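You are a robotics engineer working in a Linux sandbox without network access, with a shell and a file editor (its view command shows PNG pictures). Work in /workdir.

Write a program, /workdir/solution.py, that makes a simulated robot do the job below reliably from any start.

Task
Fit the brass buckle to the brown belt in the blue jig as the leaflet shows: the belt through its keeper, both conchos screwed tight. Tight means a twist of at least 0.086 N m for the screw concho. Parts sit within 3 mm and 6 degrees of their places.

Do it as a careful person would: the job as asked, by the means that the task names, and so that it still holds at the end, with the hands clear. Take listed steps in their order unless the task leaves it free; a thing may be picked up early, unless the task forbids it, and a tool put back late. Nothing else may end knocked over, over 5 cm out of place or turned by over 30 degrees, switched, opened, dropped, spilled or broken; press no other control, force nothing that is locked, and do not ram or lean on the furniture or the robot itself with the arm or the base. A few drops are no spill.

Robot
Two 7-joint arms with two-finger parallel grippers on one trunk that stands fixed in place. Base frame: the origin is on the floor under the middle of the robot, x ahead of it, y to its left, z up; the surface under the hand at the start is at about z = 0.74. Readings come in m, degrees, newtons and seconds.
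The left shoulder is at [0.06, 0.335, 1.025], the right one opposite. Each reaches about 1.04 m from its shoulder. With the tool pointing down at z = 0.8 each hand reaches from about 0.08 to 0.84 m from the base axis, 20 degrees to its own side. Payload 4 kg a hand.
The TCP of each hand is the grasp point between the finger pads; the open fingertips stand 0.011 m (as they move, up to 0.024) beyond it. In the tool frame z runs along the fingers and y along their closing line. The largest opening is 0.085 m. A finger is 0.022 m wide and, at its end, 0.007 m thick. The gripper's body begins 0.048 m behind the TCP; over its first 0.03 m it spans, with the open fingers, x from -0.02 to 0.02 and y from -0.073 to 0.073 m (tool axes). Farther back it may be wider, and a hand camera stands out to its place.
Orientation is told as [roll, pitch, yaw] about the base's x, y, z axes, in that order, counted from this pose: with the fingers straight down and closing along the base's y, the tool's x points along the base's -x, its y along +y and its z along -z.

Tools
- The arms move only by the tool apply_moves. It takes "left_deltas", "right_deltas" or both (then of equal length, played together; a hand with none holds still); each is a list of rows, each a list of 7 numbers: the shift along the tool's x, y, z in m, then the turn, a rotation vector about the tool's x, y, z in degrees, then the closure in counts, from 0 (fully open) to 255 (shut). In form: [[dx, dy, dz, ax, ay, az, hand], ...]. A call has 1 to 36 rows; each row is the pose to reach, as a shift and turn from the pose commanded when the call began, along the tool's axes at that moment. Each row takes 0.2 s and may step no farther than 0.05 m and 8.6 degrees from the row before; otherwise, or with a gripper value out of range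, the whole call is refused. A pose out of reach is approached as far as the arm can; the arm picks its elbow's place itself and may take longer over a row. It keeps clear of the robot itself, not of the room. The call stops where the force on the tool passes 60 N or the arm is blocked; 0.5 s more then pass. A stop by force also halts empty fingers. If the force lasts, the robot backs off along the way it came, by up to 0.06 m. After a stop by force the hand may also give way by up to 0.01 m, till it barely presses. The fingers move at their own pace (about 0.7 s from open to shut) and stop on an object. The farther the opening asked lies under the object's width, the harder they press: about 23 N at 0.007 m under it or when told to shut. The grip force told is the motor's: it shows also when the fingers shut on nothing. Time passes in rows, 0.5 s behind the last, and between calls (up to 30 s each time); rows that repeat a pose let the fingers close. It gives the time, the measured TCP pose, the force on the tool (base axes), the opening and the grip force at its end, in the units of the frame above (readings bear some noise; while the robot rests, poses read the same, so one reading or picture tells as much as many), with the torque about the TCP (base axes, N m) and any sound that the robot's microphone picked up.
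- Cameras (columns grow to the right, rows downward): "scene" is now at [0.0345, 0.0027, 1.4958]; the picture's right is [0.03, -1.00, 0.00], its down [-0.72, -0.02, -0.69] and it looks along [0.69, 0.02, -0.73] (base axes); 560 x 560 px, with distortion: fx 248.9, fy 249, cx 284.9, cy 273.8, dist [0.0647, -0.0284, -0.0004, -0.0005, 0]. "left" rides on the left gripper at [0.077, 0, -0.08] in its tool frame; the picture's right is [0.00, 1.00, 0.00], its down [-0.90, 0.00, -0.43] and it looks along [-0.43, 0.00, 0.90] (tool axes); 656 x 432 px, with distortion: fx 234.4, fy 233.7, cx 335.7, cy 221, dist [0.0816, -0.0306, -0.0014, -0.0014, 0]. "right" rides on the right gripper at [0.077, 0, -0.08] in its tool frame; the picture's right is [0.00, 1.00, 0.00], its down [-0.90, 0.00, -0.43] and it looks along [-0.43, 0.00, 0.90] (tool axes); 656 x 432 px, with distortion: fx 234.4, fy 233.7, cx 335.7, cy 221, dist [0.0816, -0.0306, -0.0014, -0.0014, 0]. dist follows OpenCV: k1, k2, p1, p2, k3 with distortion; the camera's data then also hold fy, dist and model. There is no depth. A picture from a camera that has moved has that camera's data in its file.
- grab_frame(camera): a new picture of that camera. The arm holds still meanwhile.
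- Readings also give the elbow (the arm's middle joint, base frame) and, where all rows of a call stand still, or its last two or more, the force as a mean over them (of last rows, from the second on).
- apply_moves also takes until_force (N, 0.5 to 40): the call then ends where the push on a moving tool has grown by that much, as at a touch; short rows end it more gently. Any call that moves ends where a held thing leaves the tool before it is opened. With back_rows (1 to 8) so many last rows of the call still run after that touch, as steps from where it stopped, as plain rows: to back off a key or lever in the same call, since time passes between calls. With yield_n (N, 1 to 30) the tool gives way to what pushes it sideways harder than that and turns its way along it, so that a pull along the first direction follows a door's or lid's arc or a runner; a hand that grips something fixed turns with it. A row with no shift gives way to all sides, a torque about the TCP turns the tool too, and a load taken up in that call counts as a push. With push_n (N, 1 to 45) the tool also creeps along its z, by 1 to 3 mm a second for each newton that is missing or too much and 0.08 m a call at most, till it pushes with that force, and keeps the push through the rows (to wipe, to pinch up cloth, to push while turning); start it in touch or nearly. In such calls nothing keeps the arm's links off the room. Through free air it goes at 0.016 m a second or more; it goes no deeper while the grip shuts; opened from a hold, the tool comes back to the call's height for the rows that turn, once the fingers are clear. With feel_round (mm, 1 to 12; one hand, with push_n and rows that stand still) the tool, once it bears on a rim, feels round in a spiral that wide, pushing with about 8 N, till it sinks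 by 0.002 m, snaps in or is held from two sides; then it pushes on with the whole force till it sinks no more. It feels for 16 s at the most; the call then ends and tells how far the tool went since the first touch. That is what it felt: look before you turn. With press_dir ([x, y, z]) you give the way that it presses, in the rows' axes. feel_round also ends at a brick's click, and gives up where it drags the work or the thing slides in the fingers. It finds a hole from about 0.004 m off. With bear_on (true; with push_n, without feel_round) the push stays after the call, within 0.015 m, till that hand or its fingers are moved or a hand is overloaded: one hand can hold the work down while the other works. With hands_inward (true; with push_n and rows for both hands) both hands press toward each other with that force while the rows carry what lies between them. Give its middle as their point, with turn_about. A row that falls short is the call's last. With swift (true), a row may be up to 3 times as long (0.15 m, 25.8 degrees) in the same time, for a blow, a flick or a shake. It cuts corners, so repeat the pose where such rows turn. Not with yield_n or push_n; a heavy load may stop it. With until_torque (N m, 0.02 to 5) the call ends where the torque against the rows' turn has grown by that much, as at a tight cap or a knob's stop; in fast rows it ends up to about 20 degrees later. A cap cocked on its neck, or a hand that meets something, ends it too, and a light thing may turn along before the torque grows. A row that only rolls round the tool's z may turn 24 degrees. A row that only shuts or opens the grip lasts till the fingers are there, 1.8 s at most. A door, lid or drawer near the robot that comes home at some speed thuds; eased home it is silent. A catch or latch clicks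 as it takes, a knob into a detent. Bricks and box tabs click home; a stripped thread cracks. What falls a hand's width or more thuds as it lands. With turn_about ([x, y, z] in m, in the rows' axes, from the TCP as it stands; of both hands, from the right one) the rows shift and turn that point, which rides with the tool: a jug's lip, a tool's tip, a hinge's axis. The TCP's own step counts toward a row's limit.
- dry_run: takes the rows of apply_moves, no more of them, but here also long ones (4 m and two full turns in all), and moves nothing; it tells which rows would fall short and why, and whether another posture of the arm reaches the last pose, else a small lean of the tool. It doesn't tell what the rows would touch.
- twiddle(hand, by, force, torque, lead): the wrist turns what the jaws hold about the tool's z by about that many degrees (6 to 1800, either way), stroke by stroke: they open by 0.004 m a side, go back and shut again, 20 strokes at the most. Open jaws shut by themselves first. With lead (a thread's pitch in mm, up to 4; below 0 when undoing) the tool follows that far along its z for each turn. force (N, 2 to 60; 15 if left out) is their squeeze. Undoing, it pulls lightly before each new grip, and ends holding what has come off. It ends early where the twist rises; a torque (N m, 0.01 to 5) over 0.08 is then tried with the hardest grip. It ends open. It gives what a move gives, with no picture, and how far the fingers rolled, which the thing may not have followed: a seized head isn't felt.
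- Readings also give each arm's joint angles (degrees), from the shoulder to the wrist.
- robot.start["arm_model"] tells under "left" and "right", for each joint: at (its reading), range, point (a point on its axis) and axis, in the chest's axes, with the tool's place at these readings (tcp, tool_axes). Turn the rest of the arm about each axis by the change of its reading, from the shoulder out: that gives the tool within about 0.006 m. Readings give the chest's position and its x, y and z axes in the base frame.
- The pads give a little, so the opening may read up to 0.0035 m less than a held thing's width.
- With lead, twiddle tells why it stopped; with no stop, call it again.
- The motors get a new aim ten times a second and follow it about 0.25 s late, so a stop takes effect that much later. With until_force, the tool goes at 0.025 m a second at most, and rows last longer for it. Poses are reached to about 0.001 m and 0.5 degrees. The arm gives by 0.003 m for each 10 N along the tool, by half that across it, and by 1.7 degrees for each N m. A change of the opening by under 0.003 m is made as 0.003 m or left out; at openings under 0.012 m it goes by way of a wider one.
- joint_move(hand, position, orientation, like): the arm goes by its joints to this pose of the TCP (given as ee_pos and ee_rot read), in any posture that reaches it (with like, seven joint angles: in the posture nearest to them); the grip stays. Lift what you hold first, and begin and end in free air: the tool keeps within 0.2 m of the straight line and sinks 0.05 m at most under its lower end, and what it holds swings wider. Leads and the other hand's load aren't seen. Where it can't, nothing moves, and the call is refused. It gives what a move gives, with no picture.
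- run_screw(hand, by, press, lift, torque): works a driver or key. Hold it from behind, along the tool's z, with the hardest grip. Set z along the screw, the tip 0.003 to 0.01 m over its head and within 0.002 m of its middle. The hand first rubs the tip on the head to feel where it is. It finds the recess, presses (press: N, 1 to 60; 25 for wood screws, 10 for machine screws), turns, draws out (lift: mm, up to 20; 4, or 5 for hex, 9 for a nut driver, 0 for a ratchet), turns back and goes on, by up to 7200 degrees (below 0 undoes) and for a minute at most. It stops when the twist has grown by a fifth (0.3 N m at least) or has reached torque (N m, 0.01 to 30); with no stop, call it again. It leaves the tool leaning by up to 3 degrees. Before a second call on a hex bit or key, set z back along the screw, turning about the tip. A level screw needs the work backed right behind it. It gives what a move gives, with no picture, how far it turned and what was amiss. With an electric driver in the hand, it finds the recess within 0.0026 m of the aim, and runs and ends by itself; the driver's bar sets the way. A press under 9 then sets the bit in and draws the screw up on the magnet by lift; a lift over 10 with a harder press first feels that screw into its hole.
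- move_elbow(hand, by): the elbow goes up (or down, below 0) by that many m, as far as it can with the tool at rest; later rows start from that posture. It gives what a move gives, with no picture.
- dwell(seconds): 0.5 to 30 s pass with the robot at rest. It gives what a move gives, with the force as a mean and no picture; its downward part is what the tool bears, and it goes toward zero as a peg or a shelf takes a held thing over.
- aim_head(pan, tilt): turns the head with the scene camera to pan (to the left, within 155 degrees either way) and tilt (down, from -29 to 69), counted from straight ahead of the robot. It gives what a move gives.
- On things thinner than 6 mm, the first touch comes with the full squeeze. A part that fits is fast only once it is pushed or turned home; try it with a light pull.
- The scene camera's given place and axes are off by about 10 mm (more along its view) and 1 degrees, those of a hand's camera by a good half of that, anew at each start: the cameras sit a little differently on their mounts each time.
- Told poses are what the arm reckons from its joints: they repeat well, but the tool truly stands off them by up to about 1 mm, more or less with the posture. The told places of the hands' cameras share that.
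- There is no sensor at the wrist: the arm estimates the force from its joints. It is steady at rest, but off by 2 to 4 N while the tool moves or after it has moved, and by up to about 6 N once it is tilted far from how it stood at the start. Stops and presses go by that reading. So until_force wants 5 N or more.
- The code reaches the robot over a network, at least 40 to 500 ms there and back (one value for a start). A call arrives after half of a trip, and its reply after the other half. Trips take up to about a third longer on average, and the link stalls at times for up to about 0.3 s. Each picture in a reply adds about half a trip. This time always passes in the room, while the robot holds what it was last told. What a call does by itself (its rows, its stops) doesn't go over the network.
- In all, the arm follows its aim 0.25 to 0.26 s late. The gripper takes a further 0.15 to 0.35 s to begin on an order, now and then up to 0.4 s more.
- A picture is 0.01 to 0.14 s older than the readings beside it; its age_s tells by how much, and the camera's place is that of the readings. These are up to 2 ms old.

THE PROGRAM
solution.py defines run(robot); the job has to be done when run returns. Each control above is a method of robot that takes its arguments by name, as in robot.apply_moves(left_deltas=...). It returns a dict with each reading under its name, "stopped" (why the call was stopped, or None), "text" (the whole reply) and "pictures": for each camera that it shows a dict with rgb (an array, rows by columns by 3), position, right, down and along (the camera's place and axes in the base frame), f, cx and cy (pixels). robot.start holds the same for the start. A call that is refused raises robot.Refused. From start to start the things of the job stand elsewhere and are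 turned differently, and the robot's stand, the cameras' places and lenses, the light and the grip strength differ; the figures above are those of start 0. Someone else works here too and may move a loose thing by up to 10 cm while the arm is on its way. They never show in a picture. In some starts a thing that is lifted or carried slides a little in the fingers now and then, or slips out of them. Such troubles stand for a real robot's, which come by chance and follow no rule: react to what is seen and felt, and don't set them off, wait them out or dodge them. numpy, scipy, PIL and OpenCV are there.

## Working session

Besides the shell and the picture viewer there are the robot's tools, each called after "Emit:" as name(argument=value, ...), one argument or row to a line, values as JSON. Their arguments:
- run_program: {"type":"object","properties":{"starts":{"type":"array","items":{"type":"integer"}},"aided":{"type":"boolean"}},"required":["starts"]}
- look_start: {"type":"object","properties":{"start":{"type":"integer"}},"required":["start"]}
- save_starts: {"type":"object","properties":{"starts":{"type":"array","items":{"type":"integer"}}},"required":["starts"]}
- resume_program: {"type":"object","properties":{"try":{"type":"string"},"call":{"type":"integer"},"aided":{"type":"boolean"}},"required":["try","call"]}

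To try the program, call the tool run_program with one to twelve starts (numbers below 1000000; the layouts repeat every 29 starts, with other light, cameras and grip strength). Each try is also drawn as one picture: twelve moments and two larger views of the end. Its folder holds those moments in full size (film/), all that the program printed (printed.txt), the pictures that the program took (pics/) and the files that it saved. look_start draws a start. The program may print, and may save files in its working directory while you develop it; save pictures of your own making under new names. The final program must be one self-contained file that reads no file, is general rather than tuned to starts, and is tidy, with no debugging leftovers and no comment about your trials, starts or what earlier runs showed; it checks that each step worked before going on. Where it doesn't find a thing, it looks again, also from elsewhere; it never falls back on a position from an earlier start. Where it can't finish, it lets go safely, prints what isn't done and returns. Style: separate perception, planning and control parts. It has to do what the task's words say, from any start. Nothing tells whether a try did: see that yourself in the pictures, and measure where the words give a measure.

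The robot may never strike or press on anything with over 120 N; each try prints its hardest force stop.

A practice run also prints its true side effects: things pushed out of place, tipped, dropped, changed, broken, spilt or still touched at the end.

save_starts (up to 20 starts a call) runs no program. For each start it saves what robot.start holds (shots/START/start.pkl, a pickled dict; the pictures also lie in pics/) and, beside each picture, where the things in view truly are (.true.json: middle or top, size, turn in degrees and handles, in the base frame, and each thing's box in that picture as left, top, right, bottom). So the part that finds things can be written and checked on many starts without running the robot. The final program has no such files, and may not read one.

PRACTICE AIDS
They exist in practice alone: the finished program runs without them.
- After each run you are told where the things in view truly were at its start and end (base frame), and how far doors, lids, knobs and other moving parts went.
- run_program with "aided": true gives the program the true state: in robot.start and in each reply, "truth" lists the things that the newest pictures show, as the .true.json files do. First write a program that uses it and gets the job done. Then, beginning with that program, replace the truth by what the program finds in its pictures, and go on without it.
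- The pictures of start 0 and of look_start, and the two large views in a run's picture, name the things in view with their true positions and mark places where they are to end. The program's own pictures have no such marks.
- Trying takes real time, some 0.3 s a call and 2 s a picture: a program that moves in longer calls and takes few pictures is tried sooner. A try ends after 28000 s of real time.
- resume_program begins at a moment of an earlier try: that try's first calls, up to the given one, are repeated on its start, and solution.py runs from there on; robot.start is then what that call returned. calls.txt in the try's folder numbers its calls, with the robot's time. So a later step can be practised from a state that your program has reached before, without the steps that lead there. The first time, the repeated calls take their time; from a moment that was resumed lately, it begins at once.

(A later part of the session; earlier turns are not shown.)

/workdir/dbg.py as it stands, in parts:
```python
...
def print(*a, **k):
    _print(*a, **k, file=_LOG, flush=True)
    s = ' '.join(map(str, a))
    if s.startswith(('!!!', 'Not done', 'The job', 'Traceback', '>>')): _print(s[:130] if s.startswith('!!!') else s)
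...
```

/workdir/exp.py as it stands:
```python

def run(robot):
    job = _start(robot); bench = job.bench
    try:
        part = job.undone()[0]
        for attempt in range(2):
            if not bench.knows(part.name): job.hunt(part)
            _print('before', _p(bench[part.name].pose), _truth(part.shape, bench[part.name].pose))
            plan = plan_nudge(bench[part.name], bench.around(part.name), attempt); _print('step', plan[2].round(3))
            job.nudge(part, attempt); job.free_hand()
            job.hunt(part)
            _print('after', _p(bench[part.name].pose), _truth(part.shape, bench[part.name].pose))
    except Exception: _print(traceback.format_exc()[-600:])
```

```bash
cd /workdir && cat mk.py && sed -n 1,330p solution.py
```

```text
"mk.py final | dev [runs/X call]"
import sys,glob,pickle,zlib
src=''.join(open(f).read() for f in sorted(glob.glob('/workdir/src/[a-y]_*.py')))
if sys.argv[1]!='final':
    d=open('/workdir/dbg.py').read()
    if len(sys.argv)>3:
        s=pickle.load(open(f'/workdir/{sys.argv[2]}/state{int(sys.argv[3]):03d}.pkl','rb')); s['n']=int(sys.argv[3])
        d=d.replace("RESUME = None","import zlib\nRESUME = zlib.decompress(%r)"%zlib.compress(pickle.dumps(s)))
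    src+=d
    if sys.argv[1]=='exp': src+=open('/workdir/exp.py').read()
open('/workdir/solution.py','w').write(src); compile(src,'solution.py','exec')
"""Fits the brass buckle to the brown belt in the blue jig.

The order is the leaflet's: buckle into the jig, keeper into its slot, belt
through the keeper, then both conchos.  Lengths are in m and angles in degrees
unless noted; a pose is a 4 x 4 matrix.
"""
from collections import Counter
from contextlib import suppress
from dataclasses import dataclass
from functools import cached_property, lru_cache, partial
from itertools import product
from operator import attrgetter, itemgetter

import cv2
import numpy as np
from numpy.linalg import inv as inverse
from scipy import ndimage
from scipy.optimize import least_squares
from scipy.spatial.transform import Rotation

MM = 0.001


# ============================================================== geometry

def pose(position=(0, 0, 0), rotation=np.eye(3)):
    matrix = np.eye(4)
    matrix[:3, :3] = rotation
    matrix[:3, 3] = position
    return matrix


def shift(x=0.0, y=0.0, z=0.0):
    return pose((x, y, z))


def turn(axis, degrees):
    return pose(rotation=Rotation.from_euler(axis, degrees, degrees=True).as_matrix())


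def apply(matrix, points):
    return np.asarray(points, float) @ matrix[:3, :3].T + matrix[:3, 3]


def from_twist(twist):
    """The pose for a shift (m) followed by a rotation vector (rad)."""
    return pose(twist[:3], Rotation.from_rotvec(twist[3:]).as_matrix())


def to_twist(matrix):
    return np.r_[matrix[:3, 3], Rotation.from_matrix(matrix[:3, :3]).as_rotvec()]


def unit(vectors):
    return vectors / (np.linalg.norm(vectors, axis=-1, keepdims=True) + 1e-12)


def wrap(degrees):
    return (degrees + 180.0) % 360.0 - 180.0


def heading(matrix):
    """The direction of a pose's x axis, seen from above."""
    return np.degrees(np.arctan2(matrix[1, 0], matrix[0, 0]))


def tilt(matrix):
    return np.degrees(np.arccos(np.clip(matrix[2, 2], -1.0, 1.0)))


def offset(first, second):
    """How far two poses are apart, as a distance and an angle."""
    twist = to_twist(inverse(first) @ second)
    return np.linalg.norm(twist[:3]), np.degrees(np.linalg.norm(twist[3:]))


def grid(xs, ys):
    return np.stack(np.meshgrid(xs, ys), -1)


class Prism:
    """A convex outline drawn out along an axis; all given in mm."""

    def __init__(self, outline, low, high, axis="z", stuff=None):
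        outline = np.asarray(outline, float)
        count = len(outline)
        order = {"x": [2, 0, 1], "y": [0, 2, 1], "z": [0, 1, 2]}[axis]
        rings = [np.c_[outline, np.full(count, end)][:, order] for end in (low, high)]
        self.stuff = stuff
        self.corners = np.vstack(rings) * MM
        self.middle = self.corners.mean(0)
        here, ahead = np.arange(count), (np.arange(count) + 1) % count
        along = np.array([0.0, 0.0, 1.0])[order]
        sides = np.cross(self.corners[ahead] - self.corners[here], along)
        normals = unit(np.vstack([sides, along, along]))
        anchors = self.corners[np.r_[here, 0, count]]
        inward = ((anchors - self.middle) * normals).sum(1) < 0
        normals[inward] *= -1
        self.normals, self.offsets = normals, (normals * anchors).sum(1)
        ends = np.full(count, count)
        # Each edge: its two corners, then its two faces.
        self.edges = np.vstack([np.c_[here, ahead, here, ends],
                                np.c_[here + count, ahead + count, here, ends + 1],
                                np.c_[ahead, ahead + count, here, ahead]])

    def cast(self, origin, rays):
        """Distance along each ray to the solid (inf for a miss) and the face that it meets."""
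        slope = rays @ self.normals.T
        slope[np.abs(slope) < 1e-9] = 1e-9
        reach = (self.offsets - self.normals @ origin) / slope
        entries = np.where(slope < 0, reach, -np.inf)
        near, far = entries.max(1), np.where(slope > 0, reach, np.inf).min(1)
        return np.where((near <= far) & (near > 0), near, np.inf), entries.argmax(1)


def box(xs, ys, zs, stuff=None):
    outline = [(xs[0], ys[0]), (xs[1], ys[0]), (xs[1], ys[1]), (xs[0], ys[1])]
    return Prism(outline, zs[0], zs[1], stuff=stuff)


def circle(radius, centre=(0, 0), sides=24):
    angles = np.arange(sides) * 2 * np.pi / sides
    return np.c_[np.cos(angles), np.sin(angles)] * radius + centre


class Shape:
    """A rigid thing made of prisms, with points along their edges; creases tells if inner edges can be trusted."""

    def __init__(self, stuff, prisms, spacing=1.5 * MM, creases=True):
        self.stuff, self.prisms, self.creases = stuff, prisms, creases
        for prism in prisms:
            prism.stuff = stuff if prism.stuff is None else prism.stuff
        self.corners = np.vstack([prism.corners for prism in prisms])
        self.middle = (self.corners.min(0) + self.corners.max(0)) / 2
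        self.radius = np.linalg.norm(self.corners - self.middle, axis=1).max()
        points, tangents, faces = [], [], []
        for prism in prisms:
            for first, second, face_a, face_b in prism.edges:
                start, span = prism.corners[first], prism.corners[second] - prism.corners[first]
                count = max(1, int(np.linalg.norm(span) / spacing))
                for share in (np.arange(count) + 0.5) / count:
                    points.append(start + share * span)
                    tangents.append(span)
                    faces.append(prism.normals[[face_a, face_b]])
        self.points, self.tangents, self.faces = np.array(points), unit(np.array(tangents)), np.array(faces)


@dataclass
class Body:
    """A shape at a pose."""
    shape: Shape
    pose: np.ndarray

    @property
    def middle(self):
        return apply(self.pose, self.shape.middle)

    @property
    def corners(self):
        return apply(self.pose, self.shape.corners)

    @property
    def points(self):
        return apply(self.pose, self.shape.points)

    def turned(self, rotation):
        """The body turned about its middle."""
        return Body(self.shape, pose(self.middle) @ rotation @ pose(-self.middle) @ self.pose)


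def cast(bodies, origin, rays):
    """For unit rays from one origin: the distance, normal, material and body of what they meet."""
    depth, normals = np.full(len(rays), np.inf), np.zeros((len(rays), 3))
    stuff, owner = np.full(len(rays), WOOD), np.full(len(rays), -1)
    for index, body in enumerate(bodies):
        start, local = apply(inverse(body.pose), origin), rays @ body.pose[:3, :3]
        towards = body.shape.middle - start
        near = np.flatnonzero(towards @ towards - (local @ towards) ** 2 < body.shape.radius ** 2)
        for prism in body.shape.prisms if len(near) else ():
            distance, face = prism.cast(start, local[near])
            closer = distance < depth[near]
            hit = near[closer]
            depth[hit], stuff[hit], owner[hit] = distance[closer], prism.stuff, index
            normals[hit] = prism.normals[face[closer]] @ body.pose[:3, :3].T
    return depth, normals, stuff, owner


WOOD, BLUE, BRASS, LEATHER, STEEL, DARK, UNKNOWN = range(7)


# ============================================================== the things and their sizes

def jig_shape():
    """Origin on the table under the base's middle; x runs from the end stop towards the belt's coil."""
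    prisms = [box((-135, 135), (-41.7, 41.7), (0, 13)),
              box((-131.3, 17.6), (-12.8, 12.8), (13, 19.6)),
              Prism([(-131.3, 19.6), (-120, 19.6), (-120, 23.4), (-122, 24.6), (-131.3, 24.6)], -12.8, 12.8, "y"),
              box((17.6, 31), (-11.6, 11.6), (13, 23.4)),
              box((31, 45.6), (-20.5, 20.5), (13, 19.6)),
              box((45.6, 130.2), (-23.8, 23.8), (13, 23.9))]
    for side in (1, -1):
        ledge = np.array([(10.7, 13), (27.8, 13), (27.8, 23.9), (11.6, 23.9), (10.7, 21.7)])
        rail = np.array([(-67.3, 16.8), (-67.3, 27.8), (29.4, 27.8), (29.4, 20.2), (18.1, 16.8)])
        slot_end = np.array([(20.5, 13), (27.8, 13), (27.8, 25.9), (21.3, 25.9), (20.5, 24.5)])
        prisms += [Prism(ledge * (side, 1), -67.3, 31, "x"), Prism(rail * (1, side), 23.9, 26.6),
                   Prism(slot_end * (side, 1), 32, 45, "x")]
        prisms += [Prism(circle(4, (x, side * 33.1), 12), 13, 13.3, stuff=STEEL) for x in (-125, 123)]
    return Shape(BLUE, prisms, spacing=2 * MM)


def holder_shape():
    screws = [Prism(circle(4, (side * 45, -side * 11), 12), 15.6, 16, stuff=STEEL) for side in (1, -1)]
    return Shape(LEATHER, [box((-52, 52), (-19, 19), (0, 15.6)), *screws])


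def buckle_shape():
    """Origin on the underside; x runs from the frame towards the tang's end."""
    prisms = [box((-18.7, 67.7), (-9.9, 9.9), (0, 3.6)), box((-24.1, -18.7), (-22.5, 22.5), (0, 8.1)),
              Prism([(-68, -17.9), (-68, 17.9), (-62.9, 22.5), (-62.9, -22.5)], 0, 8.1),
              box((-62.9, -24.1), (17.2, 22.5), (0, 8.1)), box((-62.9, -24.1), (-22.5, -17.2), (0, 8.1)),
              box((-68, -21), (-1, 1), (8.1, 11.2))]
    prisms += [Prism(circle(2.8, (x, 0), 10), -0.05, 3.65, stuff=DARK) for x in TANG_HOLES]
    return Shape(BRASS, prisms, spacing=1 * MM)


def keeper_shape():
    """Origin on the underside; the belt goes through along x."""
    bars = [box((-6, 6), (-19.1, 19.1), heights) for heights in ((0, 2), (12.2, 14.2))]
    ends = [box((-6, 6), sides, (2, 12.2)) for sides in ((17.1, 19.1), (-19.1, -17.1))]
    return Shape(BRASS, bars + ends, spacing=0.7 * MM, creases=False)


def belt_shape():
    """Origin on the underside; x runs from the tip towards the coil."""
    strap = [(-99.5, -13), (-99.5, 13), (-96.5, 16), (67, 16), (67, -16), (-96.5, -16)]
    holes = [Prism(circle(3.5, (x, 0), 10), -0.05, 3.85, stuff=UNKNOWN) for x in BELT_HOLES]
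    return Shape(LEATHER, [Prism(strap, 0, 3.8), Prism(circle(32, (67, 34), 36), -16, 16, "y"), *holes])


def concho_shape(mirrored):
    """Origin under the head, whose side takes on the look of what it mirrors."""
    head = [Prism(circle(10.6), 7.48, 7.5), Prism(circle(10.65), 0.02, 7.48, stuff=mirrored),
            Prism(circle(10.6), 0, 0.02)]
    dome = [Prism(circle(7, sides=12), 7.5, 9.5), Prism(circle(3.5, sides=12), 9.5, 11)]
    return Shape(STEEL, [*head, *dome, Prism(circle(2.1, sides=12), -7, 0, stuff=UNKNOWN)], 1 * MM, creases=False)


def tip_length(opening):
    """How far the fingertips stand beyond the TCP: they swing forward as they shut."""
    return np.sqrt((57.1 * MM) ** 2 - (opening / 2 - 5.5 * MM) ** 2) - 33.2 * MM


@lru_cache(maxsize=None)
def hand_shape(opening_mm):
    """The gripper in the tool's frame: palm, wrist, camera, and each finger with its two links."""
    def link(start, end, half):
        span = unit(np.subtract(end, start)) * half
        across = span[::-1] * (1, -1)
        return np.array([start - span + across, start - span - across, end + span - across, end + span + across])

    face, tip = opening_mm / 2, tip_length(opening_mm * MM) / MM
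    swing = np.radians(41.1) - np.arcsin((face - 4.9) / 57.1)
    knuckle = np.array([30.6 + 31.7 * np.cos(swing - 0.12), -83.5 + 31.7 * np.sin(swing - 0.12)])
    pieces = [(np.array([(face, tip), (face + 7.5, tip), (face + 7.5, tip - 38), (face, tip - 38)]), 11),
              (np.array([(face + 7, tip - 9), (face + 11, tip - 12), (face + 20, tip - 40), (face + 30, tip - 47),
                         (face + 28, tip - 57), (face + 2, tip - 48)]), 11),
              (link((12.7, -77), (face + 7.8, tip - 45), 6.5), 19.5),
              (link(knuckle, (face + 25.3, tip - 51), 7), 14)]
    prisms = [Prism(outline * (side, 1), -half, half, "x") for outline, half in pieces for side in (1, -1)]
    prisms += [Prism([(-16, -66), (16, -66), (38, -90), (38, -140), (-38, -140), (-38, -90)], -42, 42, "y"),
               Prism(circle(55, sides=12), -300, -140)]
    return Shape(UNKNOWN, prisms, spacing=5 * MM)


TANG_HOLES = (9.8, 53.8)        # mm along the buckle
BELT_HOLES = (-71.8, -27.8)     # mm along the belt
BELT_TIP = (-99.5 * MM, 0, 0)
JIG, HOLDER = jig_shape(), holder_shape()
CONCHO, HELD_CONCHO = concho_shape(WOOD), concho_shape(UNKNOWN)
BUCKLE, KEEPER, BELT = buckle_shape(), keeper_shape(), belt_shape()
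CAMERA = Shape(UNKNOWN, [box((40, 105), (-25, 25), (-115, -68))], spacing=8 * MM)


# ============================================================== perception: pictures and edges

TABLE = 0.74
WOOD_TINT = np.array([0.08, 0.22, 5.05])


def wood_tint(seen):
    """The tint of the table's wood, with the camera's colour cast: the commonest of those seen on the table."""
    seen = seen[(np.abs(seen - WOOD_TINT) < (0.35, 0.4, 0.7)).all(1)]
    if len(seen) < 50:
        return WOOD_TINT
    alike = (np.abs(seen[::len(seen) // 200 + 1, None] - seen) < (0.05, 0.06, 0.3)).all(2)
    return np.median(seen[alike[alike.sum(1).argmax()]], axis=0)


class View:
    """One picture, its lens, the camera's pose and the robot's own parts that stand in the way."""

    def __init__(self, picture):
        self.rgb = picture["rgb"].astype(np.float32)
        self.focal = np.array([picture["f"], picture.get("fy", picture["f"])])
        self.centre = np.array([picture["cx"], picture["cy"]])
        self.lens = np.array(picture.get("dist", np.zeros(5)), float)
        left, _, right = np.linalg.svd(np.c_[picture["right"], picture["down"], picture["along"]])
        self.told = pose(picture["position"], left @ right)
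        self.pose = self.told
        self.screens = []
        radii = np.linspace(0.0, 1.65, 166)
        growth = 1 + 3 * self.lens[0] * radii ** 2 + 5 * self.lens[1] * radii ** 4 + 7 * self.lens[4] * radii ** 6
        self.widest = radii[np.cumprod(growth > 0.55) > 0].max()

    def _bend(self, flat):
        k1, k2, p1, p2, k3 = self.lens
        x, y = flat[..., 0], flat[..., 1]
        square = x * x + y * y
        gain = 1 + square * (k1 + square * (k2 + square * k3))
        return np.stack([x * gain + 2 * p1 * x * y + p2 * (square + 2 * x * x),
                         y * gain + p1 * (square + 2 * y * y) + 2 * p2 * x * y], -1)

    def project(self, points, margin=2):
        """Pixels of points in the base frame, and which of them lie in the picture."""
        local = apply(inverse(self.pose), points)
        flat = local[..., :2] / np.maximum(local[..., 2:], 1e-3)
        inside = np.linalg.norm(flat, axis=-1) < self.widest
        pixels = self._bend(np.where(inside[..., None], flat, 0.0)) * self.focal + self.centre
        size = np.array(self.rgb.shape[1::-1]) - 1
        return pixels, inside & (pixels >= margin).all(-1) & (pixels <= size - margin).all(-1)
```

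```bash
cd /workdir && cat > unused.py <<'E'
import ast,re,collections
s=open('solution.py').read(); t=ast.parse(s)
names=collections.Counter(re.findall(r'[A-Za-z_]\w*',s))
defs=set()
for n in ast.walk(t):
    if isinstance(n,(ast.FunctionDef,ast.ClassDef)): defs.add(n.name)
    elif isinstance(n,ast.Name) and isinstance(n.ctx,ast.Store): defs.add(n.id)
    elif isinstance(n,ast.alias): defs.add(n.asname or n.name)
    elif isinstance(n,ast.arg): defs.add(n.arg)
    elif isinstance(n,ast.Attribute) and isinstance(n.ctx,ast.Store): defs.add(n.attr)
print([d for d in defs if names[d]<2])
import builtins
loads={n.id for n in ast.walk(t) if isinstance(n,ast.Name) and isinstance(n.ctx,ast.Load)}
exc={n.name for n in ast.walk(t) if isinstance(n,ast.ExceptHandler) and n.name}
print('undefined',[l for l in loads if l not in defs and not hasattr(builtins,l) and l not in exc])
# unused locals
for f in ast.walk(t):
    if isinstance(f,ast.FunctionDef):
        st={n.id for n in ast.walk(f) if isinstance(n,ast.Name) and isinstance(n.ctx,ast.Store)}|{a.arg for a in f.args.args}
        ld={n.id for n in ast.walk(f) if isinstance(n,ast.Name) and isinstance(n.ctx,ast.Load)}
        u=[x for x in st-ld if x not in('_','self')]
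        if u: print(f.name,u)
E
python3 unused.py; sed -n 1290,1700p solution.py
```

```text
['__getitem__', '__call__']
undefined []
            for hold in holds_along(part, [stop], [grip], surroundings, 6 * MM, [side])]
    return next((hold for _, hold in sorted(puts, key=score_of) if hold.opening), None)


def plan_nudge(body, surroundings, attempt):
    """An arm, the pose of its shut fingers on top of a body, and a step that drags the body into the open; or None."""
    def freedom(step):
        way = [[Body(body.shape, shift(*share * step) @ body.pose)] for share in (0.3, 1.0)]
        return sum(min(surroundings.gap(moved), surroundings.room(moved), 20 * MM) for moved in way) - 0.05 * step[0]

    def cost(side, tool):
        return strain(side, tool) + tool[2, 0] - min(surroundings.gap(hand_bodies(tool, 0.0)), 4 * MM) / MM

    step = sorted(circle(45 * MM, sides=12), key=freedom, reverse=True)[attempt % 4]
    central = np.linalg.norm((body.points - body.middle)[:, :2], axis=1) < 18 * MM
    top = np.r_[body.middle[:2], body.points[central, 2].max()]
    choices = [(side, pose(top) @ pointing(bearing(side, top) + aside, pitch) @ shift(z=-tip_length(0.0)))
               for side, aside, pitch in product(SIDES, range(-90, 91, 30), (0, 15, 30))]
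    side, tool = min(choices, key=lambda choice: cost(*choice))
    return (side, tool, step) if strain(side, tool) < np.inf else None


@dataclass
class Screwing:
    """Which arm turns a concho by which grip, and round which direction and how far the hand swings."""
    side: str
    grip: Grip
    facing: float
    stroke: float

    def swung(self, angle):
        """The tool, seen from the concho, when it has followed the thread by an angle from the stroke's middle."""
        return shift(z=-THREAD * angle / 360) @ turn("z", self.facing - angle) @ self.grip.tool


STROKES = (120, 110, 100, 90, 80, 70)


def plan_screwing(part, hole, side_at_work, surroundings, tries):
    """The easiest way to turn a concho in a hole; None if there is none."""
    plans = []
    for side, (grip, stroke), aside in product(SIDES, zip(part.grips, STROKES), (0, 15, -15, 35, -35)):
        facing = bearing(side, hole) + aside
        way = [pose(hole) @ turn("z", facing + share * stroke) for share in (-0.5, 0.5, 0)]
        hold = Hold(part, side, grip, way, surroundings)
        cost = hold.cost + grip.cost + abs(aside) / 100 + 0.5 * (side != side_at_work) + RETRY * tries[part, side, grip]
        plans.append((cost, hold, Screwing(side, grip, facing, stroke)))
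    return next((plan for cost, hold, plan in sorted(plans, key=score_of) if cost < np.inf and hold.opening), None)


# ============================================================== control: the arms

SHUT = 0.0
MOST_ROWS = 36
PARK_POSTURE = [-35, 15, 0, 95, 0, 68, 0]      # with the elbow up and the shoulder far from its ends


class Trouble(Exception):
    """A step did not work."""


class Shortfall(Trouble):
    """An arm did not get as far as it was told, though nothing stopped it."""


class Link:
    """The robot's calls, and its newest readings."""

    def __init__(self, robot):
        self.robot, self.readings = robot, dict(robot.start)

    def call(self, name, **arguments):
        try:
            reply = getattr(self.robot, name)(**arguments)
        except self.robot.Refused as refusal:
            raise Trouble(f"{name} was refused: {refusal}") from refusal
        self.readings.update(reply)
        return reply

    def picture(self, camera):
        return View(self.call("grab_frame", camera=camera)["pictures"][camera])


class Arm:
    """One arm with its gripper and camera."""

    def __init__(self, link, side):
        self.link, self.side = link, side
        self.aim = self.pose            # the commanded pose, from which rows are counted
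        self.jaw = self.opening         # the commanded opening
        self.load = None                # the held body, in the tool's frame
        self.mount = np.eye(4)          # the camera's true pose, seen from its told one
        self.parking = shift(0.40, 0.56 * SIDES[side], 1.0) @ pointing(35 * SIDES[side], 0)

    def _reading(self, name):
        return self.link.readings[f"{self.side}_{name}"]

    @property
    def pose(self):
        rotation = Rotation.from_euler("xyz", self._reading("ee_rot"), degrees=True).as_matrix()
        return pose(self._reading("ee_pos"), rotation) @ turn("y", 180)

    @property
    def opening(self):
        return max(self._reading("opening"), 0.0)

    @property
    def roll(self):
        return -SIDES[self.side] * self._reading("joint angles")[6]

    @property
    def carried(self):
        return Body(self.load.shape, self.pose @ self.load.pose)

    def look(self):
        view = self.link.picture(self.side)
        view.pose = view.told @ self.mount
        view.screens = hand_bodies(self.pose, self.opening)[:1]
        return view

    def play(self, poses, jaws=None, **options):
        """Goes through poses, each with its opening; tells whether a touch that was asked for ended it."""
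        steps = list(zip(poses, jaws or [self.jaw] * len(poses)))
        for first in range(0, len(steps), MOST_ROWS):
            rows = []
            for goal, self.jaw in steps[first:first + MOST_ROWS]:
                twist = to_twist(inverse(self.aim) @ goal)
                closure = np.clip(round(255 * (1 - self.jaw / FULL_OPENING)), 0, 255)
                rows.append([*twist[:3].tolist(), *np.degrees(twist[3:]).tolist(), int(closure)])
            stopped = self.link.call("apply_moves", **{f"{self.side}_deltas": rows}, **options)["stopped"]
            distance, angle = offset(goal, self.pose)
            if not stopped and distance < 5 * MM + 0.01 * offset(goal, self.aim)[0] and angle < 3:
                # The commanded pose is not told, so the reckoning of it is drawn towards the readings.
                self.aim = goal if options else goal @ from_twist(0.6 * to_twist(inverse(goal) @ self.pose))
                continue
            if not stopped and np.linalg.norm(self._reading("ft_force")) > 12:
                self.aim = goal
                self.move(self.pose)
                raise Trouble(f"the {self.side} hand or its load came up against something")
            self.aim = self.pose
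            if not stopped:
                raise Shortfall(f"the {self.side} arm fell short")
            if "as much as was asked" in stopped:
                return True
            raise Trouble(stopped)
        return False

    def move(self, goal, stride=6 * MM):
        self.play(line(self.aim, goal, stride, 3.0) + [goal])

    def rise(self, height):
        self.move(within_reach(self.side, shift(z=height) @ self.aim))

    def travel(self, goal, surroundings, low=False):
        if not self.load and self.wound_up():
            self.unwind()
        low = low or self.load is not None
        self.play(route(self.side, self.aim, self.roll, goal, self.opening, self.load, surroundings, low) + [goal])

    def feel(self, goal, force, beyond=0.0, stride=1 * MM):
        """Moves to a goal, or somewhat beyond it, till it meets something; gives how far short of the goal it got.

        The force reading jumps now and then, so an early touch counts only when it comes twice at one place."""
        way = unit(goal[:3, 3] - self.aim[:3, 3])
        end, short = pose(beyond * way) @ goal, np.inf
        while True:
            touched = self.play(line(self.aim, end, stride, 1.0) + [end], until_force=force)
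            before, short = short, (goal[:3, 3] - self.pose[:3, 3]) @ way
            if not touched or short < 0.8 * MM or before - short < 0.7 * MM:
                break
        lag = (self.aim[:3, 3] - self.pose[:3, 3]) @ way
        if lag > 1.5 * MM:
            self.move(pose(-lag * way) @ self.aim)
        return short

    def set_jaw(self, opening):
        if abs(opening - self.jaw) > 2 * MM:
            self.play([self.aim], [opening])

    def holds_something(self):
        return self.jaw == SHUT and self.opening > 5 * MM

    def let_go(self, spare=9 * MM):
        self.load = None
        self.set_jaw(min(self.opening + spare, FULL_OPENING))

    def wound_up(self):
        """Whether the shoulder has turned over or a joint of the wrist is near its end."""
        return (np.abs(self._reading("joint angles"))[[2, 4, 5, 6]] > (110, 168, 115, 168)).any()

    def unwind(self):
        """Rises well clear of the table and goes by the joints to the parking place, in an easy posture."""
        with suppress(Shortfall):
            self.rise(max(1.0 - self.aim[2, 3], 0.0))
        angles = Rotation.from_matrix((self.parking @ turn("y", 180))[:3, :3]).as_euler("xyz", degrees=True)
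        self.link.call("joint_move", hand=self.side, position=self.parking[:3, 3].tolist(),
                       orientation=angles.tolist(), like=PARK_POSTURE)
        self.aim = self.pose

    def park(self, surroundings):
        """Moves out to its own side, away from the other arm and from the head camera's view of the work."""
        if offset(self.pose, self.parking)[0] > 0.02:
            with suppress(Shortfall):
                self.travel(self.parking, surroundings)
        if offset(self.pose, self.parking)[0] > 0.02 or abs(self._reading("joint angles")[2]) > 70:
            self.unwind()

    def twiddle(self, by, torque):
        """Turns what stands between the open fingers a little; tells whether that took this torque."""
        reply = self.link.call("twiddle", hand=self.side, by=by, force=25, torque=torque, lead=THREAD / MM)
        self.aim, self.jaw = self.pose, self.opening
        return "rose to the torque" in reply["text"]


# ============================================================== the job: what is where

class Bench:
    """The things on the table as they were last seen."""

    def __init__(self):
        self.bodies = {}                # by name
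        self.vague = set()              # the names of those that may well lie otherwise,
        self.met = set()                # and of those that have been seen from nearby
        self.clutter = None

    def __getitem__(self, name):
        return self.bodies[name]

    def note(self, name, body, sure=True):
        self.bodies[name] = body
        self.vague.add(name)
        if sure:
            self.vague.remove(name)
            self.met.add(name)

    def knows(self, name):
        return name in self.bodies and name not in self.vague

    @property
    def jig(self):
        return self["jig"].pose

    def others(self, *names):
        return [body for name, body in self.bodies.items() if name not in names]

    def around(self, *names):
        return Surroundings(self.others(*names), self.clutter)

    def foreign(self, part, spot):
        """Whether something else has stood at a spot all along, well away from where a part was last seen."""
        return part.name in self.met and self.clutter.covers(spot) and not near(self[part.name].middle, 0.15)(spot)

    def lying_on(self, fixture):
        base = self[fixture]
        return [body for body in self.others("jig", "holder") if headroom([body]) > 5 * MM
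                and (np.abs(apply(inverse(base.pose), body.middle)) < base.shape.corners.max(0) + 0.01)[:2].all()]

    def in_place(self, part):
        return self.knows(part.name) and part.is_home(inverse(self.jig) @ self[part.name].pose)

    def threaded(self, belt):
        """Whether the belt, at this pose, has its tip in the keeper or beyond."""
        local = inverse(self.jig) @ belt
        x, y, z = apply(local, BELT_TIP) / MM
        return -75 < x < 48 and abs(y) < 6 and 20 < z < 32 and abs(heading(local)) < 12 and tilt(local) < 12

    def at_rest(self, part, seen):
        """The exact pose of a part if it lies by itself on the bare table, else None."""
        where = part.at_rest(seen)
        return where if where is not None and self.around(part.name).gap([Body(part.shape, where)]) > MM else None

    def lies_true(self, part):
        """Whether a part lies so that a hold on it will be exact enough for the jig."""
        body = self[part.name]
        if part is THE_BELT and self.threaded(body.pose):
            return True
        upright = tilt(body.pose) < 1 and gap(body, self["jig"]) > 5 * MM
        return upright or self.at_rest(part, body.pose) is not None

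    def hole(self, concho):
        """The point on the belt's top under which a concho's thread lies."""
        index = CONCHOS.index(concho)
        spots = [apply(self[name].pose, (holes[index] * MM, 0, 0))
                 for name, holes in (("buckle", TANG_HOLES), ("belt", BELT_HOLES))]
        return np.r_[np.average(spots, axis=0, weights=(2, 1))[:2], self.jig[2, 3] + SEAT]

    def measure(self, fixture, view, load=()):
        """Measures a fixture afresh, with the arm as it stands, and moves what lies on it along."""
        base = self[fixture]
        found = confirmed([view], base, [*self.others(fixture), *load], STEADY, base.pose, 2 * MM, least=0.45)
        if found:
            change = found.pose @ inverse(base.pose)
            for body in [base, *self.lying_on(fixture)]:
                body.pose = change @ body.pose
        return bool(found)

    def check(self, part, view):
        """Measures a part that should lie in the jig and tells whether it does; if not, it has to be found anew."""
        body, home = self[part.name], self.jig @ part.track[-1]
        level = Body(part.shape, shift(*body.pose[:2, 3], home[2, 3]) @ turn("z", heading(body.pose)))
        found = confirmed([view], level, self.others(part.name), NESTED, least=0.45)
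        home = bool(found) and part.is_home(inverse(self.jig) @ found.pose)
        self.note(part.name, Body(part.shape, found.pose) if home else level, sure=home)
        return home


# ============================================================== the job: looking and handling

VANTAGES = ((45 * MM, 0.14), (0.11, 0.0), (45 * MM, -0.14))     # further views of a spot: how far back and aside


class Worker:
    """Looks for things and handles them, with one arm at a time."""

    def __init__(self, robot):
        self.link, self.bench = Link(robot), Bench()
        self.arms = {side: Arm(self.link, side) for side in SIDES}
        self.arm = self.arms["left"]    # the one at work; the other is parked
        self.held = None                # the part in the hand,
        self.seated = None              # and its pose there when it was gripped or last slid

    # ---------------------------------------------------------- looking

    def use(self, side):
        if self.arm.side != side:
            self.arm.park(self.bench.around())
            self.arm = self.arms[side]
        return self.arm

    def nearer(self, spot):
        """The arm to look at a spot with; the one at work unless the other is much nearer."""
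        return min(SIDES, key=lambda side: np.linalg.norm(spot - shoulder(side)) - 0.1 * (side == self.arm.side))

    def view_of(self, spot, *vantage, side=None, turned=0):
        """A picture of a spot, taken by a hand that faces along its arm or is turned from that."""
        arm = self.use(side or self.nearer(spot))
        arm.set_jaw(max(arm.jaw, 60 * MM))
        goal = viewpoint(arm.side, spot, bearing(arm.side, spot) + turned, *vantage)
        with suppress(Shortfall):
            arm.travel(within_reach(arm.side, raised(goal, CLEAR_HEIGHT, arm.opening)), self.bench.around())
        return arm.look()

    def views_round(self, spot, shape):
        side, distance = self.nearer(spot), 0.125 + 0.8 * shape.radius
        return [self.view_of(spot, *vantage, distance, side=side) for vantage in ((35 * MM, 0.0), *VANTAGES)]

    def overview(self, pan=5):
        """A picture from the head, with both arms out of the way."""
        for arm in self.arms.values():
            arm.park(self.bench.around())
        self.link.call("aim_head", pan=pan, tilt=48)
        return self.link.picture("scene")

    def survey(self):
        """Finds the jig, measures both hand cameras against it, and then notes roughly where the rest lies."""
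        bench = self.bench
        for pan in (5, 25, -20):
            view = self.overview(pan)
            found = search(view, view.evidence(BLUE), JIG, 180, on_table)
            if found and found[0][0] > 0.4:
                break
        else:
            raise Trouble("the blue jig was not found")
        bench.note("jig", Body(JIG, found[0][1]))
        for side in ("right", "left"):
            self.calibrate(side)
        view.pose = pose(bench.jig[:3, 3] - found[0][1][:3, 3]) @ view.pose
        wanted = [("belt", BELT, 360, 0.55), ("holder", HOLDER, 180, 0.3), ("buckle", BUCKLE, 360, 0.35),
                  ("keeper", KEEPER, 180, 0.4)]
        for name, shape, period, least in wanted:
            area = near(bench.jig[:3, 3], 0.33 if name == "holder" else 0.6)
            found = search(view, view.evidence(shape.stuff, bench.others(name)), shape, period, area)
            if found and found[0][0] > least:
                bench.note(name, Body(shape, found[0][1]), sure=False)
        bench.clutter = Clutter(view, bench.others())

    def calibrate(self, side):
        arm, bench, sightings = self.use(side), self.bench, []
        for turned in (0, 60, 115, -60, -115):
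            view = self.view_of(apply(bench.jig, (0, 0, 0.02)), side=side, turned=turned)
            found = find_jig(view)
            sightings = agreeing([*sightings, (view, found)]) if found else sightings
            if sightings:
                arm.mount, jig, _ = solve_mount(sightings)
                bench.note("jig", Body(JIG, jig))
        if len(sightings) < 3:
            raise Trouble(f"the {side} camera could not be measured against the jig")

    def sweep(self):
        """Spots from which, all in all, the table round the jig is seen."""
        return [apply(self.bench.jig, (x, y, 0)) for y in (-0.17, 0.02) for x in (0.12, 0.3, -0.12, -0.35)]

    def find_holder(self):
        """Finds the holder and the conchos that stand in it."""
        bench = self.bench
        for spot in [bench["holder"].middle] * ("holder" in bench.bodies) + self.sweep():
            view = self.view_of(spot)
            found = find_flat(view, HOLDER, 180, near(spot, 0.2), bench.others("holder"), least=0.55)
            if found:
                break
        else:
            raise Trouble("the conchos' holder was not found")
        bench.note("holder", Body(HOLDER, found.pose))
        seats = sorted((found.pose @ shift(side * 26 * MM, 0, 16 * MM) for side in (1, -1)),
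                       key=lambda seat: offset(seat, bench.jig)[0])
        for concho, seat in zip(CONCHOS, seats):
            found = confirmed([view], Body(CONCHO, seat), bench.others(concho.name), NUDGED, least=0.4)
            bench.note(concho.name, Body(CONCHO, found.pose if found else seat), sure=bool(found))

    def leads(self, part, view, spot, radius):
        """The three likeliest places in a picture where a part may lie."""
```

```bash
cd /workdir && sed -n 1700,2101p solution.py
```

```text
        """The three likeliest places in a picture where a part may lie."""
        bench = self.bench
        evidence = view.evidence(part.shape.stuff, bench.others(part.name))
        found = [(np.linalg.norm((place - spot)[:2]) + 0.06 * misfit + 0.1 * bench.clutter.covers(place), place)
                 for place, _, misfit in blobs(view, evidence, part.shape, TABLE + 18 * MM, near(spot, radius))
                 if misfit < 1.6 and not bench.foreign(part, place)]
        return [place for _, place in sorted(found, key=score_of)[:3]]

    def sight(self, part, spot, tried):
        """Looks for a part round a spot: lying flat and free, or else, from several sides, in any way."""
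        bench, known = self.bench, self.bench.others(part.name)
        view, around = self.view_of(spot), bench.around(part.name)
        expected = bench.bodies.get(part.name, Body(part.shape, pose(spot)))
        flat = part.shape is not CONCHO and find_flat(view, part.shape, part.period, near(spot, 0.17), known)
        if flat and flat.filled > 0.78 and around.gap([Body(part.shape, flat.pose)]) > 12 * MM:
            return flat.pose
        for place in self.leads(part, view, spot, 0.2):
            if all(np.linalg.norm(place - other) > 25 * MM for other in tried):
                tried.append(place)
                views = self.views_round(place, part.shape)
                found = (find_concho(views, expected, place, part.tumbles, part.rests, known) if part.shape is CONCHO
                         else find_tumbled(views, expected, place, part.tumbles, known))
                if found is not None and around.gap([Body(part.shape, found)]) > -5 * MM:
                    return found
        return None

    def spots_for(self, part):
        """Where to look for a part: where it was last seen, where the head shows its colour, and all round."""
        last = self.bench[part.name if part.name in self.bench.bodies else "jig"].middle
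        yield np.r_[last[:2], TABLE + 15 * MM]
        yield from self.leads(part, self.overview(), last, 0.8)
        yield from self.sweep()

    def hunt(self, part):
        tried = []
        for spot in self.spots_for(part):
            seen = self.sight(part, spot, tried)
            if seen is not None:
                exact = self.bench.at_rest(part, seen)
                return self.bench.note(part.name, Body(part.shape, seen if exact is None else exact))
        raise Trouble(f"the {part.name} was not found")

    def measure_load(self, view):
        """Measures the held part in the hand; tells whether it was seen there."""
        arm = self.arm
        if not arm.holds_something():
            raise Trouble(f"the {self.held.name} has left the fingers")
        found = find_held(view, arm.load.shape, arm.pose, self.seated, self.bench.others())
        if found is not None:
            arm.load.pose = inverse(arm.pose) @ found
            distance, angle = offset(self.seated, arm.load.pose)
            if distance > 2 * MM or angle > 1.5:
                self.seated = arm.load.pose
        return found is not None

    # ---------------------------------------------------------- handling

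    def pick(self, part, hold, exact):
        """Takes a part after a last look from nearby; exact tells whether the hold has to be just as planned."""
        arm, bench, grip = self.use(hold.side), self.bench, hold.grip
        body = Body(part.shape, hold.way[-1])
        bench.note(part.name, body, sure=False)
        arm.set_jaw(hold.opening)
        grasp = body.pose @ grip.tool
        over = body.corners[:, 2].max() + 15 * MM - TABLE - headroom(hand_bodies(grasp, hold.opening))
        arm.travel(within_reach(arm.side, backed_off(grasp, over)), bench.around())
        view = arm.look()
        for fixture in {"jig", "holder"} & set(bench.bodies):
            if any(other is body for other in bench.lying_on(fixture)):
                bench.measure(fixture, view)
        found = find_again(view, body, bench.others(part.name), exact)
        if found is None:
            raise Trouble(f"the {part.name} is no longer where it was seen")
        if offset(body.pose, found)[1] > 6:
            bench.note(part.name, Body(part.shape, found))
            raise Trouble(f"the {part.name} lies otherwise than it seemed")
        body.pose, grasp = found, found @ grip.tool
        arm.move(within_reach(arm.side, backed_off(grasp, over)))
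        beyond = 1.5 * MM * (part in CONCHOS)       # their low rim wants the fingertips right down
        if arm.feel(grasp, 8, beyond, 3 * MM) > (1.5 if exact else 3) * MM:
            raise Trouble(f"the fingers met something on the way to the {part.name}")
        arm.set_jaw(SHUT)
        excess = arm.opening - grip.width
        if not arm.holds_something() or not (-4 * MM < excess < 2.5 * MM if exact else abs(excess) < 10 * MM):
            raise Trouble(f"the fingers did not shut on the {part.name} as they should")
        # The pads centre and align the part, but along their faces it stays where it was.
        missed = from_twist(to_twist(inverse(arm.pose) @ grasp) * (1, 0, 1, 0, 1, 0))
        self.held, self.seated = part, missed @ inverse(grip.tool)
        arm.load = Body(part.shape, self.seated)
        del bench.bodies[part.name]

    def nudge(self, part, attempt):
        """Drags a part a little way into the open, with the shut fingers on its top."""
        bench = self.bench
        plan = plan_nudge(bench[part.name], bench.around(part.name), attempt)
        bench.vague.add(part.name)
        if plan:
            side, tool, step = plan
            arm = self.use(side)
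            arm.set_jaw(SHUT)
            arm.travel(within_reach(side, shift(z=15 * MM) @ tool), bench.around())
            arm.feel(tool, 8, beyond=4.5 * MM)
            arm.move(within_reach(side, shift(*step, -2.5 * MM) @ arm.aim), 3 * MM)
            arm.rise(25 * MM)

    def carry(self, goal):
        """Lifts the held part, sees whether a long one has swung in the fingers, and brings it to a pose."""
        arm = self.arm
        arm.move(within_reach(arm.side, shift(z=18 * MM) @ arm.aim), 4 * MM)
        if arm.load.shape.radius > 30 * MM:
            self.measure_load(arm.look())
        arm.travel(within_reach(arm.side, goal @ inverse(arm.load.pose)), self.bench.around())

    def line_up(self, goal):
        """Brings the held part to a pose in the jig's frame, measuring both in one picture till they agree."""
        arm, bench, name = self.arm, self.bench, self.held.name
        for _ in range(5):
            view = arm.look()
            if not self.measure_load(view):
                raise Trouble(f"the {name} is not between the fingers as it should be")
            if not bench.measure("jig", view, [arm.carried]):
                raise Trouble("the jig is not where it should be in the picture")
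            wanted = Body(arm.load.shape, bench.jig @ goal)
            miss = np.linalg.norm(arm.carried.corners - wanted.corners, axis=1).max()
            tool = wanted.pose @ inverse(arm.carried.pose) @ arm.aim
            if offset(tool, within_reach(arm.side, tool))[0] > 3 * MM:
                raise Trouble(f"the {name} has turned too far in the fingers")
            if miss > 0.5 * MM:
                arm.move(tool)
            if miss < 2 * MM:
                return
        raise Trouble(f"the {name} could not be lined up")

    def touch_down(self, way):
        """Lowers the held part by a way, or till it rests; gives how far short of that it stopped."""
        return self.arm.feel(shift(z=-way) @ self.arm.aim, 6, beyond=4.5 * MM)

    def feel_over(self, goal, beside, rim):
        """Brings the held part over a goal in the jig; on the way it feels how deep it sits between the fingers.

        For that it is set down by a step beside the goal, where it comes to rest at the height of a rim."""
        arm, bench = self.arm, self.bench
        resting = shift(*beside, rim - goal[2, 3]) @ goal
        self.carry(bench.jig @ shift(z=19 * MM) @ resting)
        self.line_up(shift(z=6 * MM) @ resting)
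        over = self.touch_down(arm.carried.pose[2, 3] - bench.jig[2, 3] - rim)
        if abs(over) > 4.2 * MM:
            raise Trouble(f"the {self.held.name} did not touch down where it should")
        felt = self.seated = inverse(arm.pose) @ shift(z=-over) @ arm.carried.pose
        arm.rise(4 * MM)
        self.line_up(shift(z=rim + 3.5 * MM - goal[2, 3]) @ goal)
        arm.load.pose = felt

    def sink(self, height, slips):
        """Lowers the held part to a height in the jig; where it lands on a rim, it is tried at slips (mm) beside."""
        arm, jig, above = self.arm, self.bench.jig, self.arm.aim
        for slip in [None, *slips]:
            if slip is not None:
                arm.move(pose(jig[:3, :2] @ slip * MM) @ above)
            if -3 * MM < self.touch_down(arm.carried.pose[2, 3] - jig[2, 3] - height) < 1.6 * MM:
                return
        raise Trouble(f"the {self.held.name} did not go down into its place")

    def release(self, spare=SPARES[-1] + 2 * MM):
        self.bench.note(self.held.name, self.arm.carried, sure=False)
        self.held = None
        self.arm.let_go(spare)

    def slide_belt(self, way):
        arm = self.arm
        if arm.feel(self.bench.jig @ way @ inverse(arm.load.pose), 8, stride=3 * MM) > 2 * MM:
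            raise Trouble("the belt caught on its way")

    def belt_along(self):
        """Where the held belt is along the jig."""
        return (inverse(self.bench.jig) @ self.arm.carried.pose)[0, 3]

    def unstring(self):
        """Draws the held keeper off the belt's tip if the belt runs through it."""
        arm, belt = self.arm, self.bench["belt"].pose
        along, aside, above = apply(inverse(belt), arm.carried.middle) - BELT_TIP
        if -10 * MM < along < 140 * MM and np.hypot(aside, above) < 10 * MM:
            way = shift(z=1.5 * MM) @ pose(-(along + 15 * MM) * belt[:3, 0])
            arm.move(within_reach(arm.side, way @ arm.aim), 3 * MM)

    def lay_down(self, hold):
        """Lays the held part on the table; a threaded belt is drawn out of the keeper first."""
        arm = self.arm
        if self.held is THE_BELT and self.bench.threaded(arm.carried.pose):
            for way in THE_BELT.track[::-1]:
                if way[0, 3] > self.belt_along():
                    self.slide_belt(way)
        self.carry(shift(z=hold.drop + 30 * MM) @ hold.way[-1])
        self.touch_down(headroom(hand_bodies(arm.pose, arm.opening, arm.load)))
        self.release()
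        arm.rise(25 * MM)

    def free_hand(self):
        """Leaves the hand empty and clear of things, and notes roughly where what it had is now."""
        arm, bench = self.arm, self.bench
        if self.held:
            self.link.call("dwell", seconds=1)
        if self.held and arm.holds_something():
            grip = Grip(inverse(arm.load.pose), arm.opening, 0.0)
            hold = plan_laying(self.held, arm.side, grip, bench.jig, bench.around())
            try:
                if hold is None:
                    raise Trouble(f"there is no room to lay the {self.held.name} down")
                self.lay_down(hold)
            except Trouble as trouble:
                print(trouble)
                if self.held and arm.holds_something():
                    self.touch_down(headroom([arm.carried]))
        if self.held:
            self.release()
        elif arm.jaw == SHUT:
            arm.let_go()
        with suppress(Shortfall):
            arm.rise(30 * MM)


# ============================================================== the job: the leaflet's steps

# The rounds of screwing: how far the concho is turned, and the twist (N m) asked of it then; 0.086 counts as tight.
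ROUNDS = ((360 * RUN / THREAD + 30, 0.12), (400, 0.11), (400, 0.1))
TURNING_SPARE = 9 * MM      # by how much the fingers open between strokes
MOST_STEPS, MOST_SETBACKS = 120, 24


class Job(Worker):
    """Works through the leaflet, and makes good what goes wrong."""

    def __init__(self, robot):
        super().__init__(robot)
        self.tries = Counter()          # how often each hold has been tried
        self.setbacks = Counter()       # how often a step for each part has gone wrong
        self.at_work = None             # the part that the present step is for
        self.tight = set()
        self.troubled = False           # the hand may not be free
        self.in_doubt = False           # what lies in the jig may have been moved

    def move_on(self, part, direct=True):
        """Takes a part and puts it into the jig or, where no one hold does that, lays it down so that one will."""
        bench = self.bench
        transfer = plan_transfer(part, bench[part.name].pose, direct and bench.lies_true(part), bench.jig,
                                 bench.around(part.name), self.tries)
        if transfer is None:
            self.nudge(part, self.setbacks[part])
            raise Trouble(f"the {part.name} could not be taken as it lay")
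        self.tries[transfer.pick.kind] += 1
        self.pick(part, transfer.pick, transfer.final)
        if part is THE_KEEPER and bench.knows("belt"):
            self.unstring()
        if not transfer.final:
            return self.lay_down(transfer.put)
        put = {THE_BUCKLE: self.lay_buckle, THE_KEEPER: self.lay_keeper, THE_BELT: self.thread_belt}
        put.get(part, self.set_concho)(inverse(bench.jig) @ transfer.put.way[-1])
        self.release()
        self.arm.rise(35 * MM)
        view = self.arm.look()
        bench.measure("jig", view)
        if not bench.check(part, view):
            raise Trouble(f"the {part.name} is not seen to lie right in the jig")
        self.in_doubt = part is THE_BELT

    def lay_buckle(self, nest):
        self.carry(self.bench.jig @ shift(z=22 * MM) @ nest)
        self.line_up(shift(z=9 * MM) @ nest)
        self.sink(nest[2, 3], [(-1.2, 0), (1.2, 0), (0, 1.2), (0, -1.2)])
        self.line_up(shift(z=0.5 * MM) @ nest)

    def lay_keeper(self, slot):
        self.feel_over(slot, (9 * MM, 0), BED)
        self.sink(slot[2, 3], [(x, 0) for x in (-0.9, 0.9, -1.8, 1.8)] + [(0, 1.5), (0, -1.5)])

    def thread_belt(self, home):
        """Slides the belt through the keeper till its tip meets the buckle's heel."""
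        arm, bench, (entry, *ways, _) = self.arm, self.bench, THE_BELT.track
        if not bench.threaded(arm.carried.pose):
            self.carry(bench.jig @ shift(z=16 * MM) @ entry)
            self.line_up(entry)
        for way in ways:
            if way[0, 3] < self.belt_along():
                self.slide_belt(way)
                self.line_up(way)
        arm.feel(bench.jig @ home @ inverse(arm.load.pose), 6, beyond=4.5 * MM)

    def set_concho(self, spun):
        """Stands the held concho in its hole."""
        bench = self.bench
        seat = pose(apply(inverse(bench.jig), bench.hole(self.held)), spun[:3, :3])
        self.feel_over(seat, (0, 8 * MM), SEAT + STEM)
        self.sink(SEAT + RUN, [*circle(1.3, sides=6), *circle(2.6, sides=8)])

    def straddle(self, concho, grip):
        """Lowers the open fingers round a concho and feels the belt; gives the concho's frame for the lowest hold.

        The head's rim is so low that pads which stand higher ride up on it as they shut."""
        arm, bench = self.arm, self.bench
        arm.set_jaw(grip.width + TURNING_SPARE)
        arm.travel(shift(z=22 * MM) @ pose(bench.hole(concho)) @ grip.tool, bench.around(), low=True)
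        bench.measure("jig", arm.look())
        deep = shift(z=-4 * MM) @ pose(bench.hole(concho))
        arm.move(shift(z=22 * MM) @ deep @ grip.tool)
        rest = arm.feel(deep @ grip.tool, 12, stride=3 * MM)
        if rest > 5 * MM:
            raise Trouble(f"the fingers met something on the way to the {concho.name}")
        return shift(z=rest + 1.1 * MM) @ deep

    def turn_tight(self, concho):
        """Swings the leaning hand round the concho's axis, stroke by stroke, till the wrist feels it tight."""
        bench, name = self.bench, concho.name
        plan = plan_screwing(concho, bench.hole(concho), self.arm.side, bench.around(name), self.tries)
        if plan is None:
            raise Trouble(f"the {name} cannot be reached to turn it")
        self.tries[concho, plan.side, plan.grip] += 1
        arm, spare = self.use(plan.side), plan.grip.width + TURNING_SPARE
        seat = self.straddle(concho, Grip(plan.swung(0), plan.grip.width, 0.0))
        swings = np.linspace(-plan.stroke / 2, plan.stroke / 2, int(np.ceil(plan.stroke / 7.5)) + 1)
        stroke = [seat @ plan.swung(angle) for angle in swings]
        for due, twist in ROUNDS:
            arm.move(stroke[0])
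            for _ in np.arange(0, due, plan.stroke):
                arm.play(stroke + stroke[::-1], [SHUT] * len(stroke) + [spare] * len(stroke))
            arm.move(seat @ plan.swung(-10))
            if arm.twiddle(20, twist):
                self.tight.add(concho)
                bench.note(name, Body(CONCHO, pose(bench.hole(concho))))
                return arm.rise(25 * MM)
        bench.vague.add(name)
        raise Trouble(f"the {name} does not get tight")

    # ---------------------------------------------------------- the whole

    def recover(self):
        self.free_hand()
        self.troubled = False

    def review(self):
        """Looks whether the buckle, the keeper and the belt still lie where they were put."""
        bench = self.bench
        laid = [part for part in PARTS if part not in CONCHOS and bench.in_place(part)]
        if laid:
            view = self.view_of(apply(bench.jig, (-0.01, 0, 0.025)))
            bench.measure("jig", view)
            for part in laid:
                bench.check(part, view)
        self.in_doubt = False

    def undone(self):
        return [part for part in PARTS
                if (part not in self.tight if part in CONCHOS else not self.bench.in_place(part))]

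    def next_step(self):
        bench = self.bench
        if self.troubled:
            return self.recover
        if bench.clutter is None:
            return self.survey
        if not self.undone():
            return None
        part = self.undone()[0]
        if part in CONCHOS:
            part = min(self.undone(), key=lambda concho: self.setbacks[concho] // 3)
        self.at_work = part
        if part is not THE_BUCKLE and part is not THE_KEEPER and not bench.knows("holder"):
            return self.find_holder
        if not bench.knows(part.name):
            return partial(self.hunt, part)
        in_the_way = not bench.in_place(part) and gap(bench[part.name], bench["jig"]) < 5 * MM
        if self.in_doubt and not in_the_way and not self.tight:
            return self.review
        if part in (THE_BUCKLE, THE_KEEPER) and "belt" in bench.bodies and bench.threaded(bench["belt"].pose):
            return partial(self.move_on, THE_BELT, direct=False)
        return partial(self.turn_tight if bench.in_place(part) else self.move_on, part)

    def attempt(self, step):
        try:
            step()
        except Trouble as trouble:
            print(trouble)
            self.setbacks[self.at_work] += 1
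            self.troubled = self.in_doubt = True

    def run(self):
        for _ in range(MOST_STEPS):
            step = self.next_step()
            if step is None or sum(self.setbacks.values()) == MOST_SETBACKS:
                break
            self.attempt(step)
        self.attempt(self.free_hand)
        self.attempt(self.review)
        for arm in self.arms.values():
            self.attempt(partial(arm.park, self.bench.around()))
        for part in self.undone():
            print(f"Not done: the {part.name} is not {'screwed tight' if part in CONCHOS else 'in its place'}.")
        if not self.undone():
            print("The job is done.")


def run(robot):
    Job(robot).run()
```

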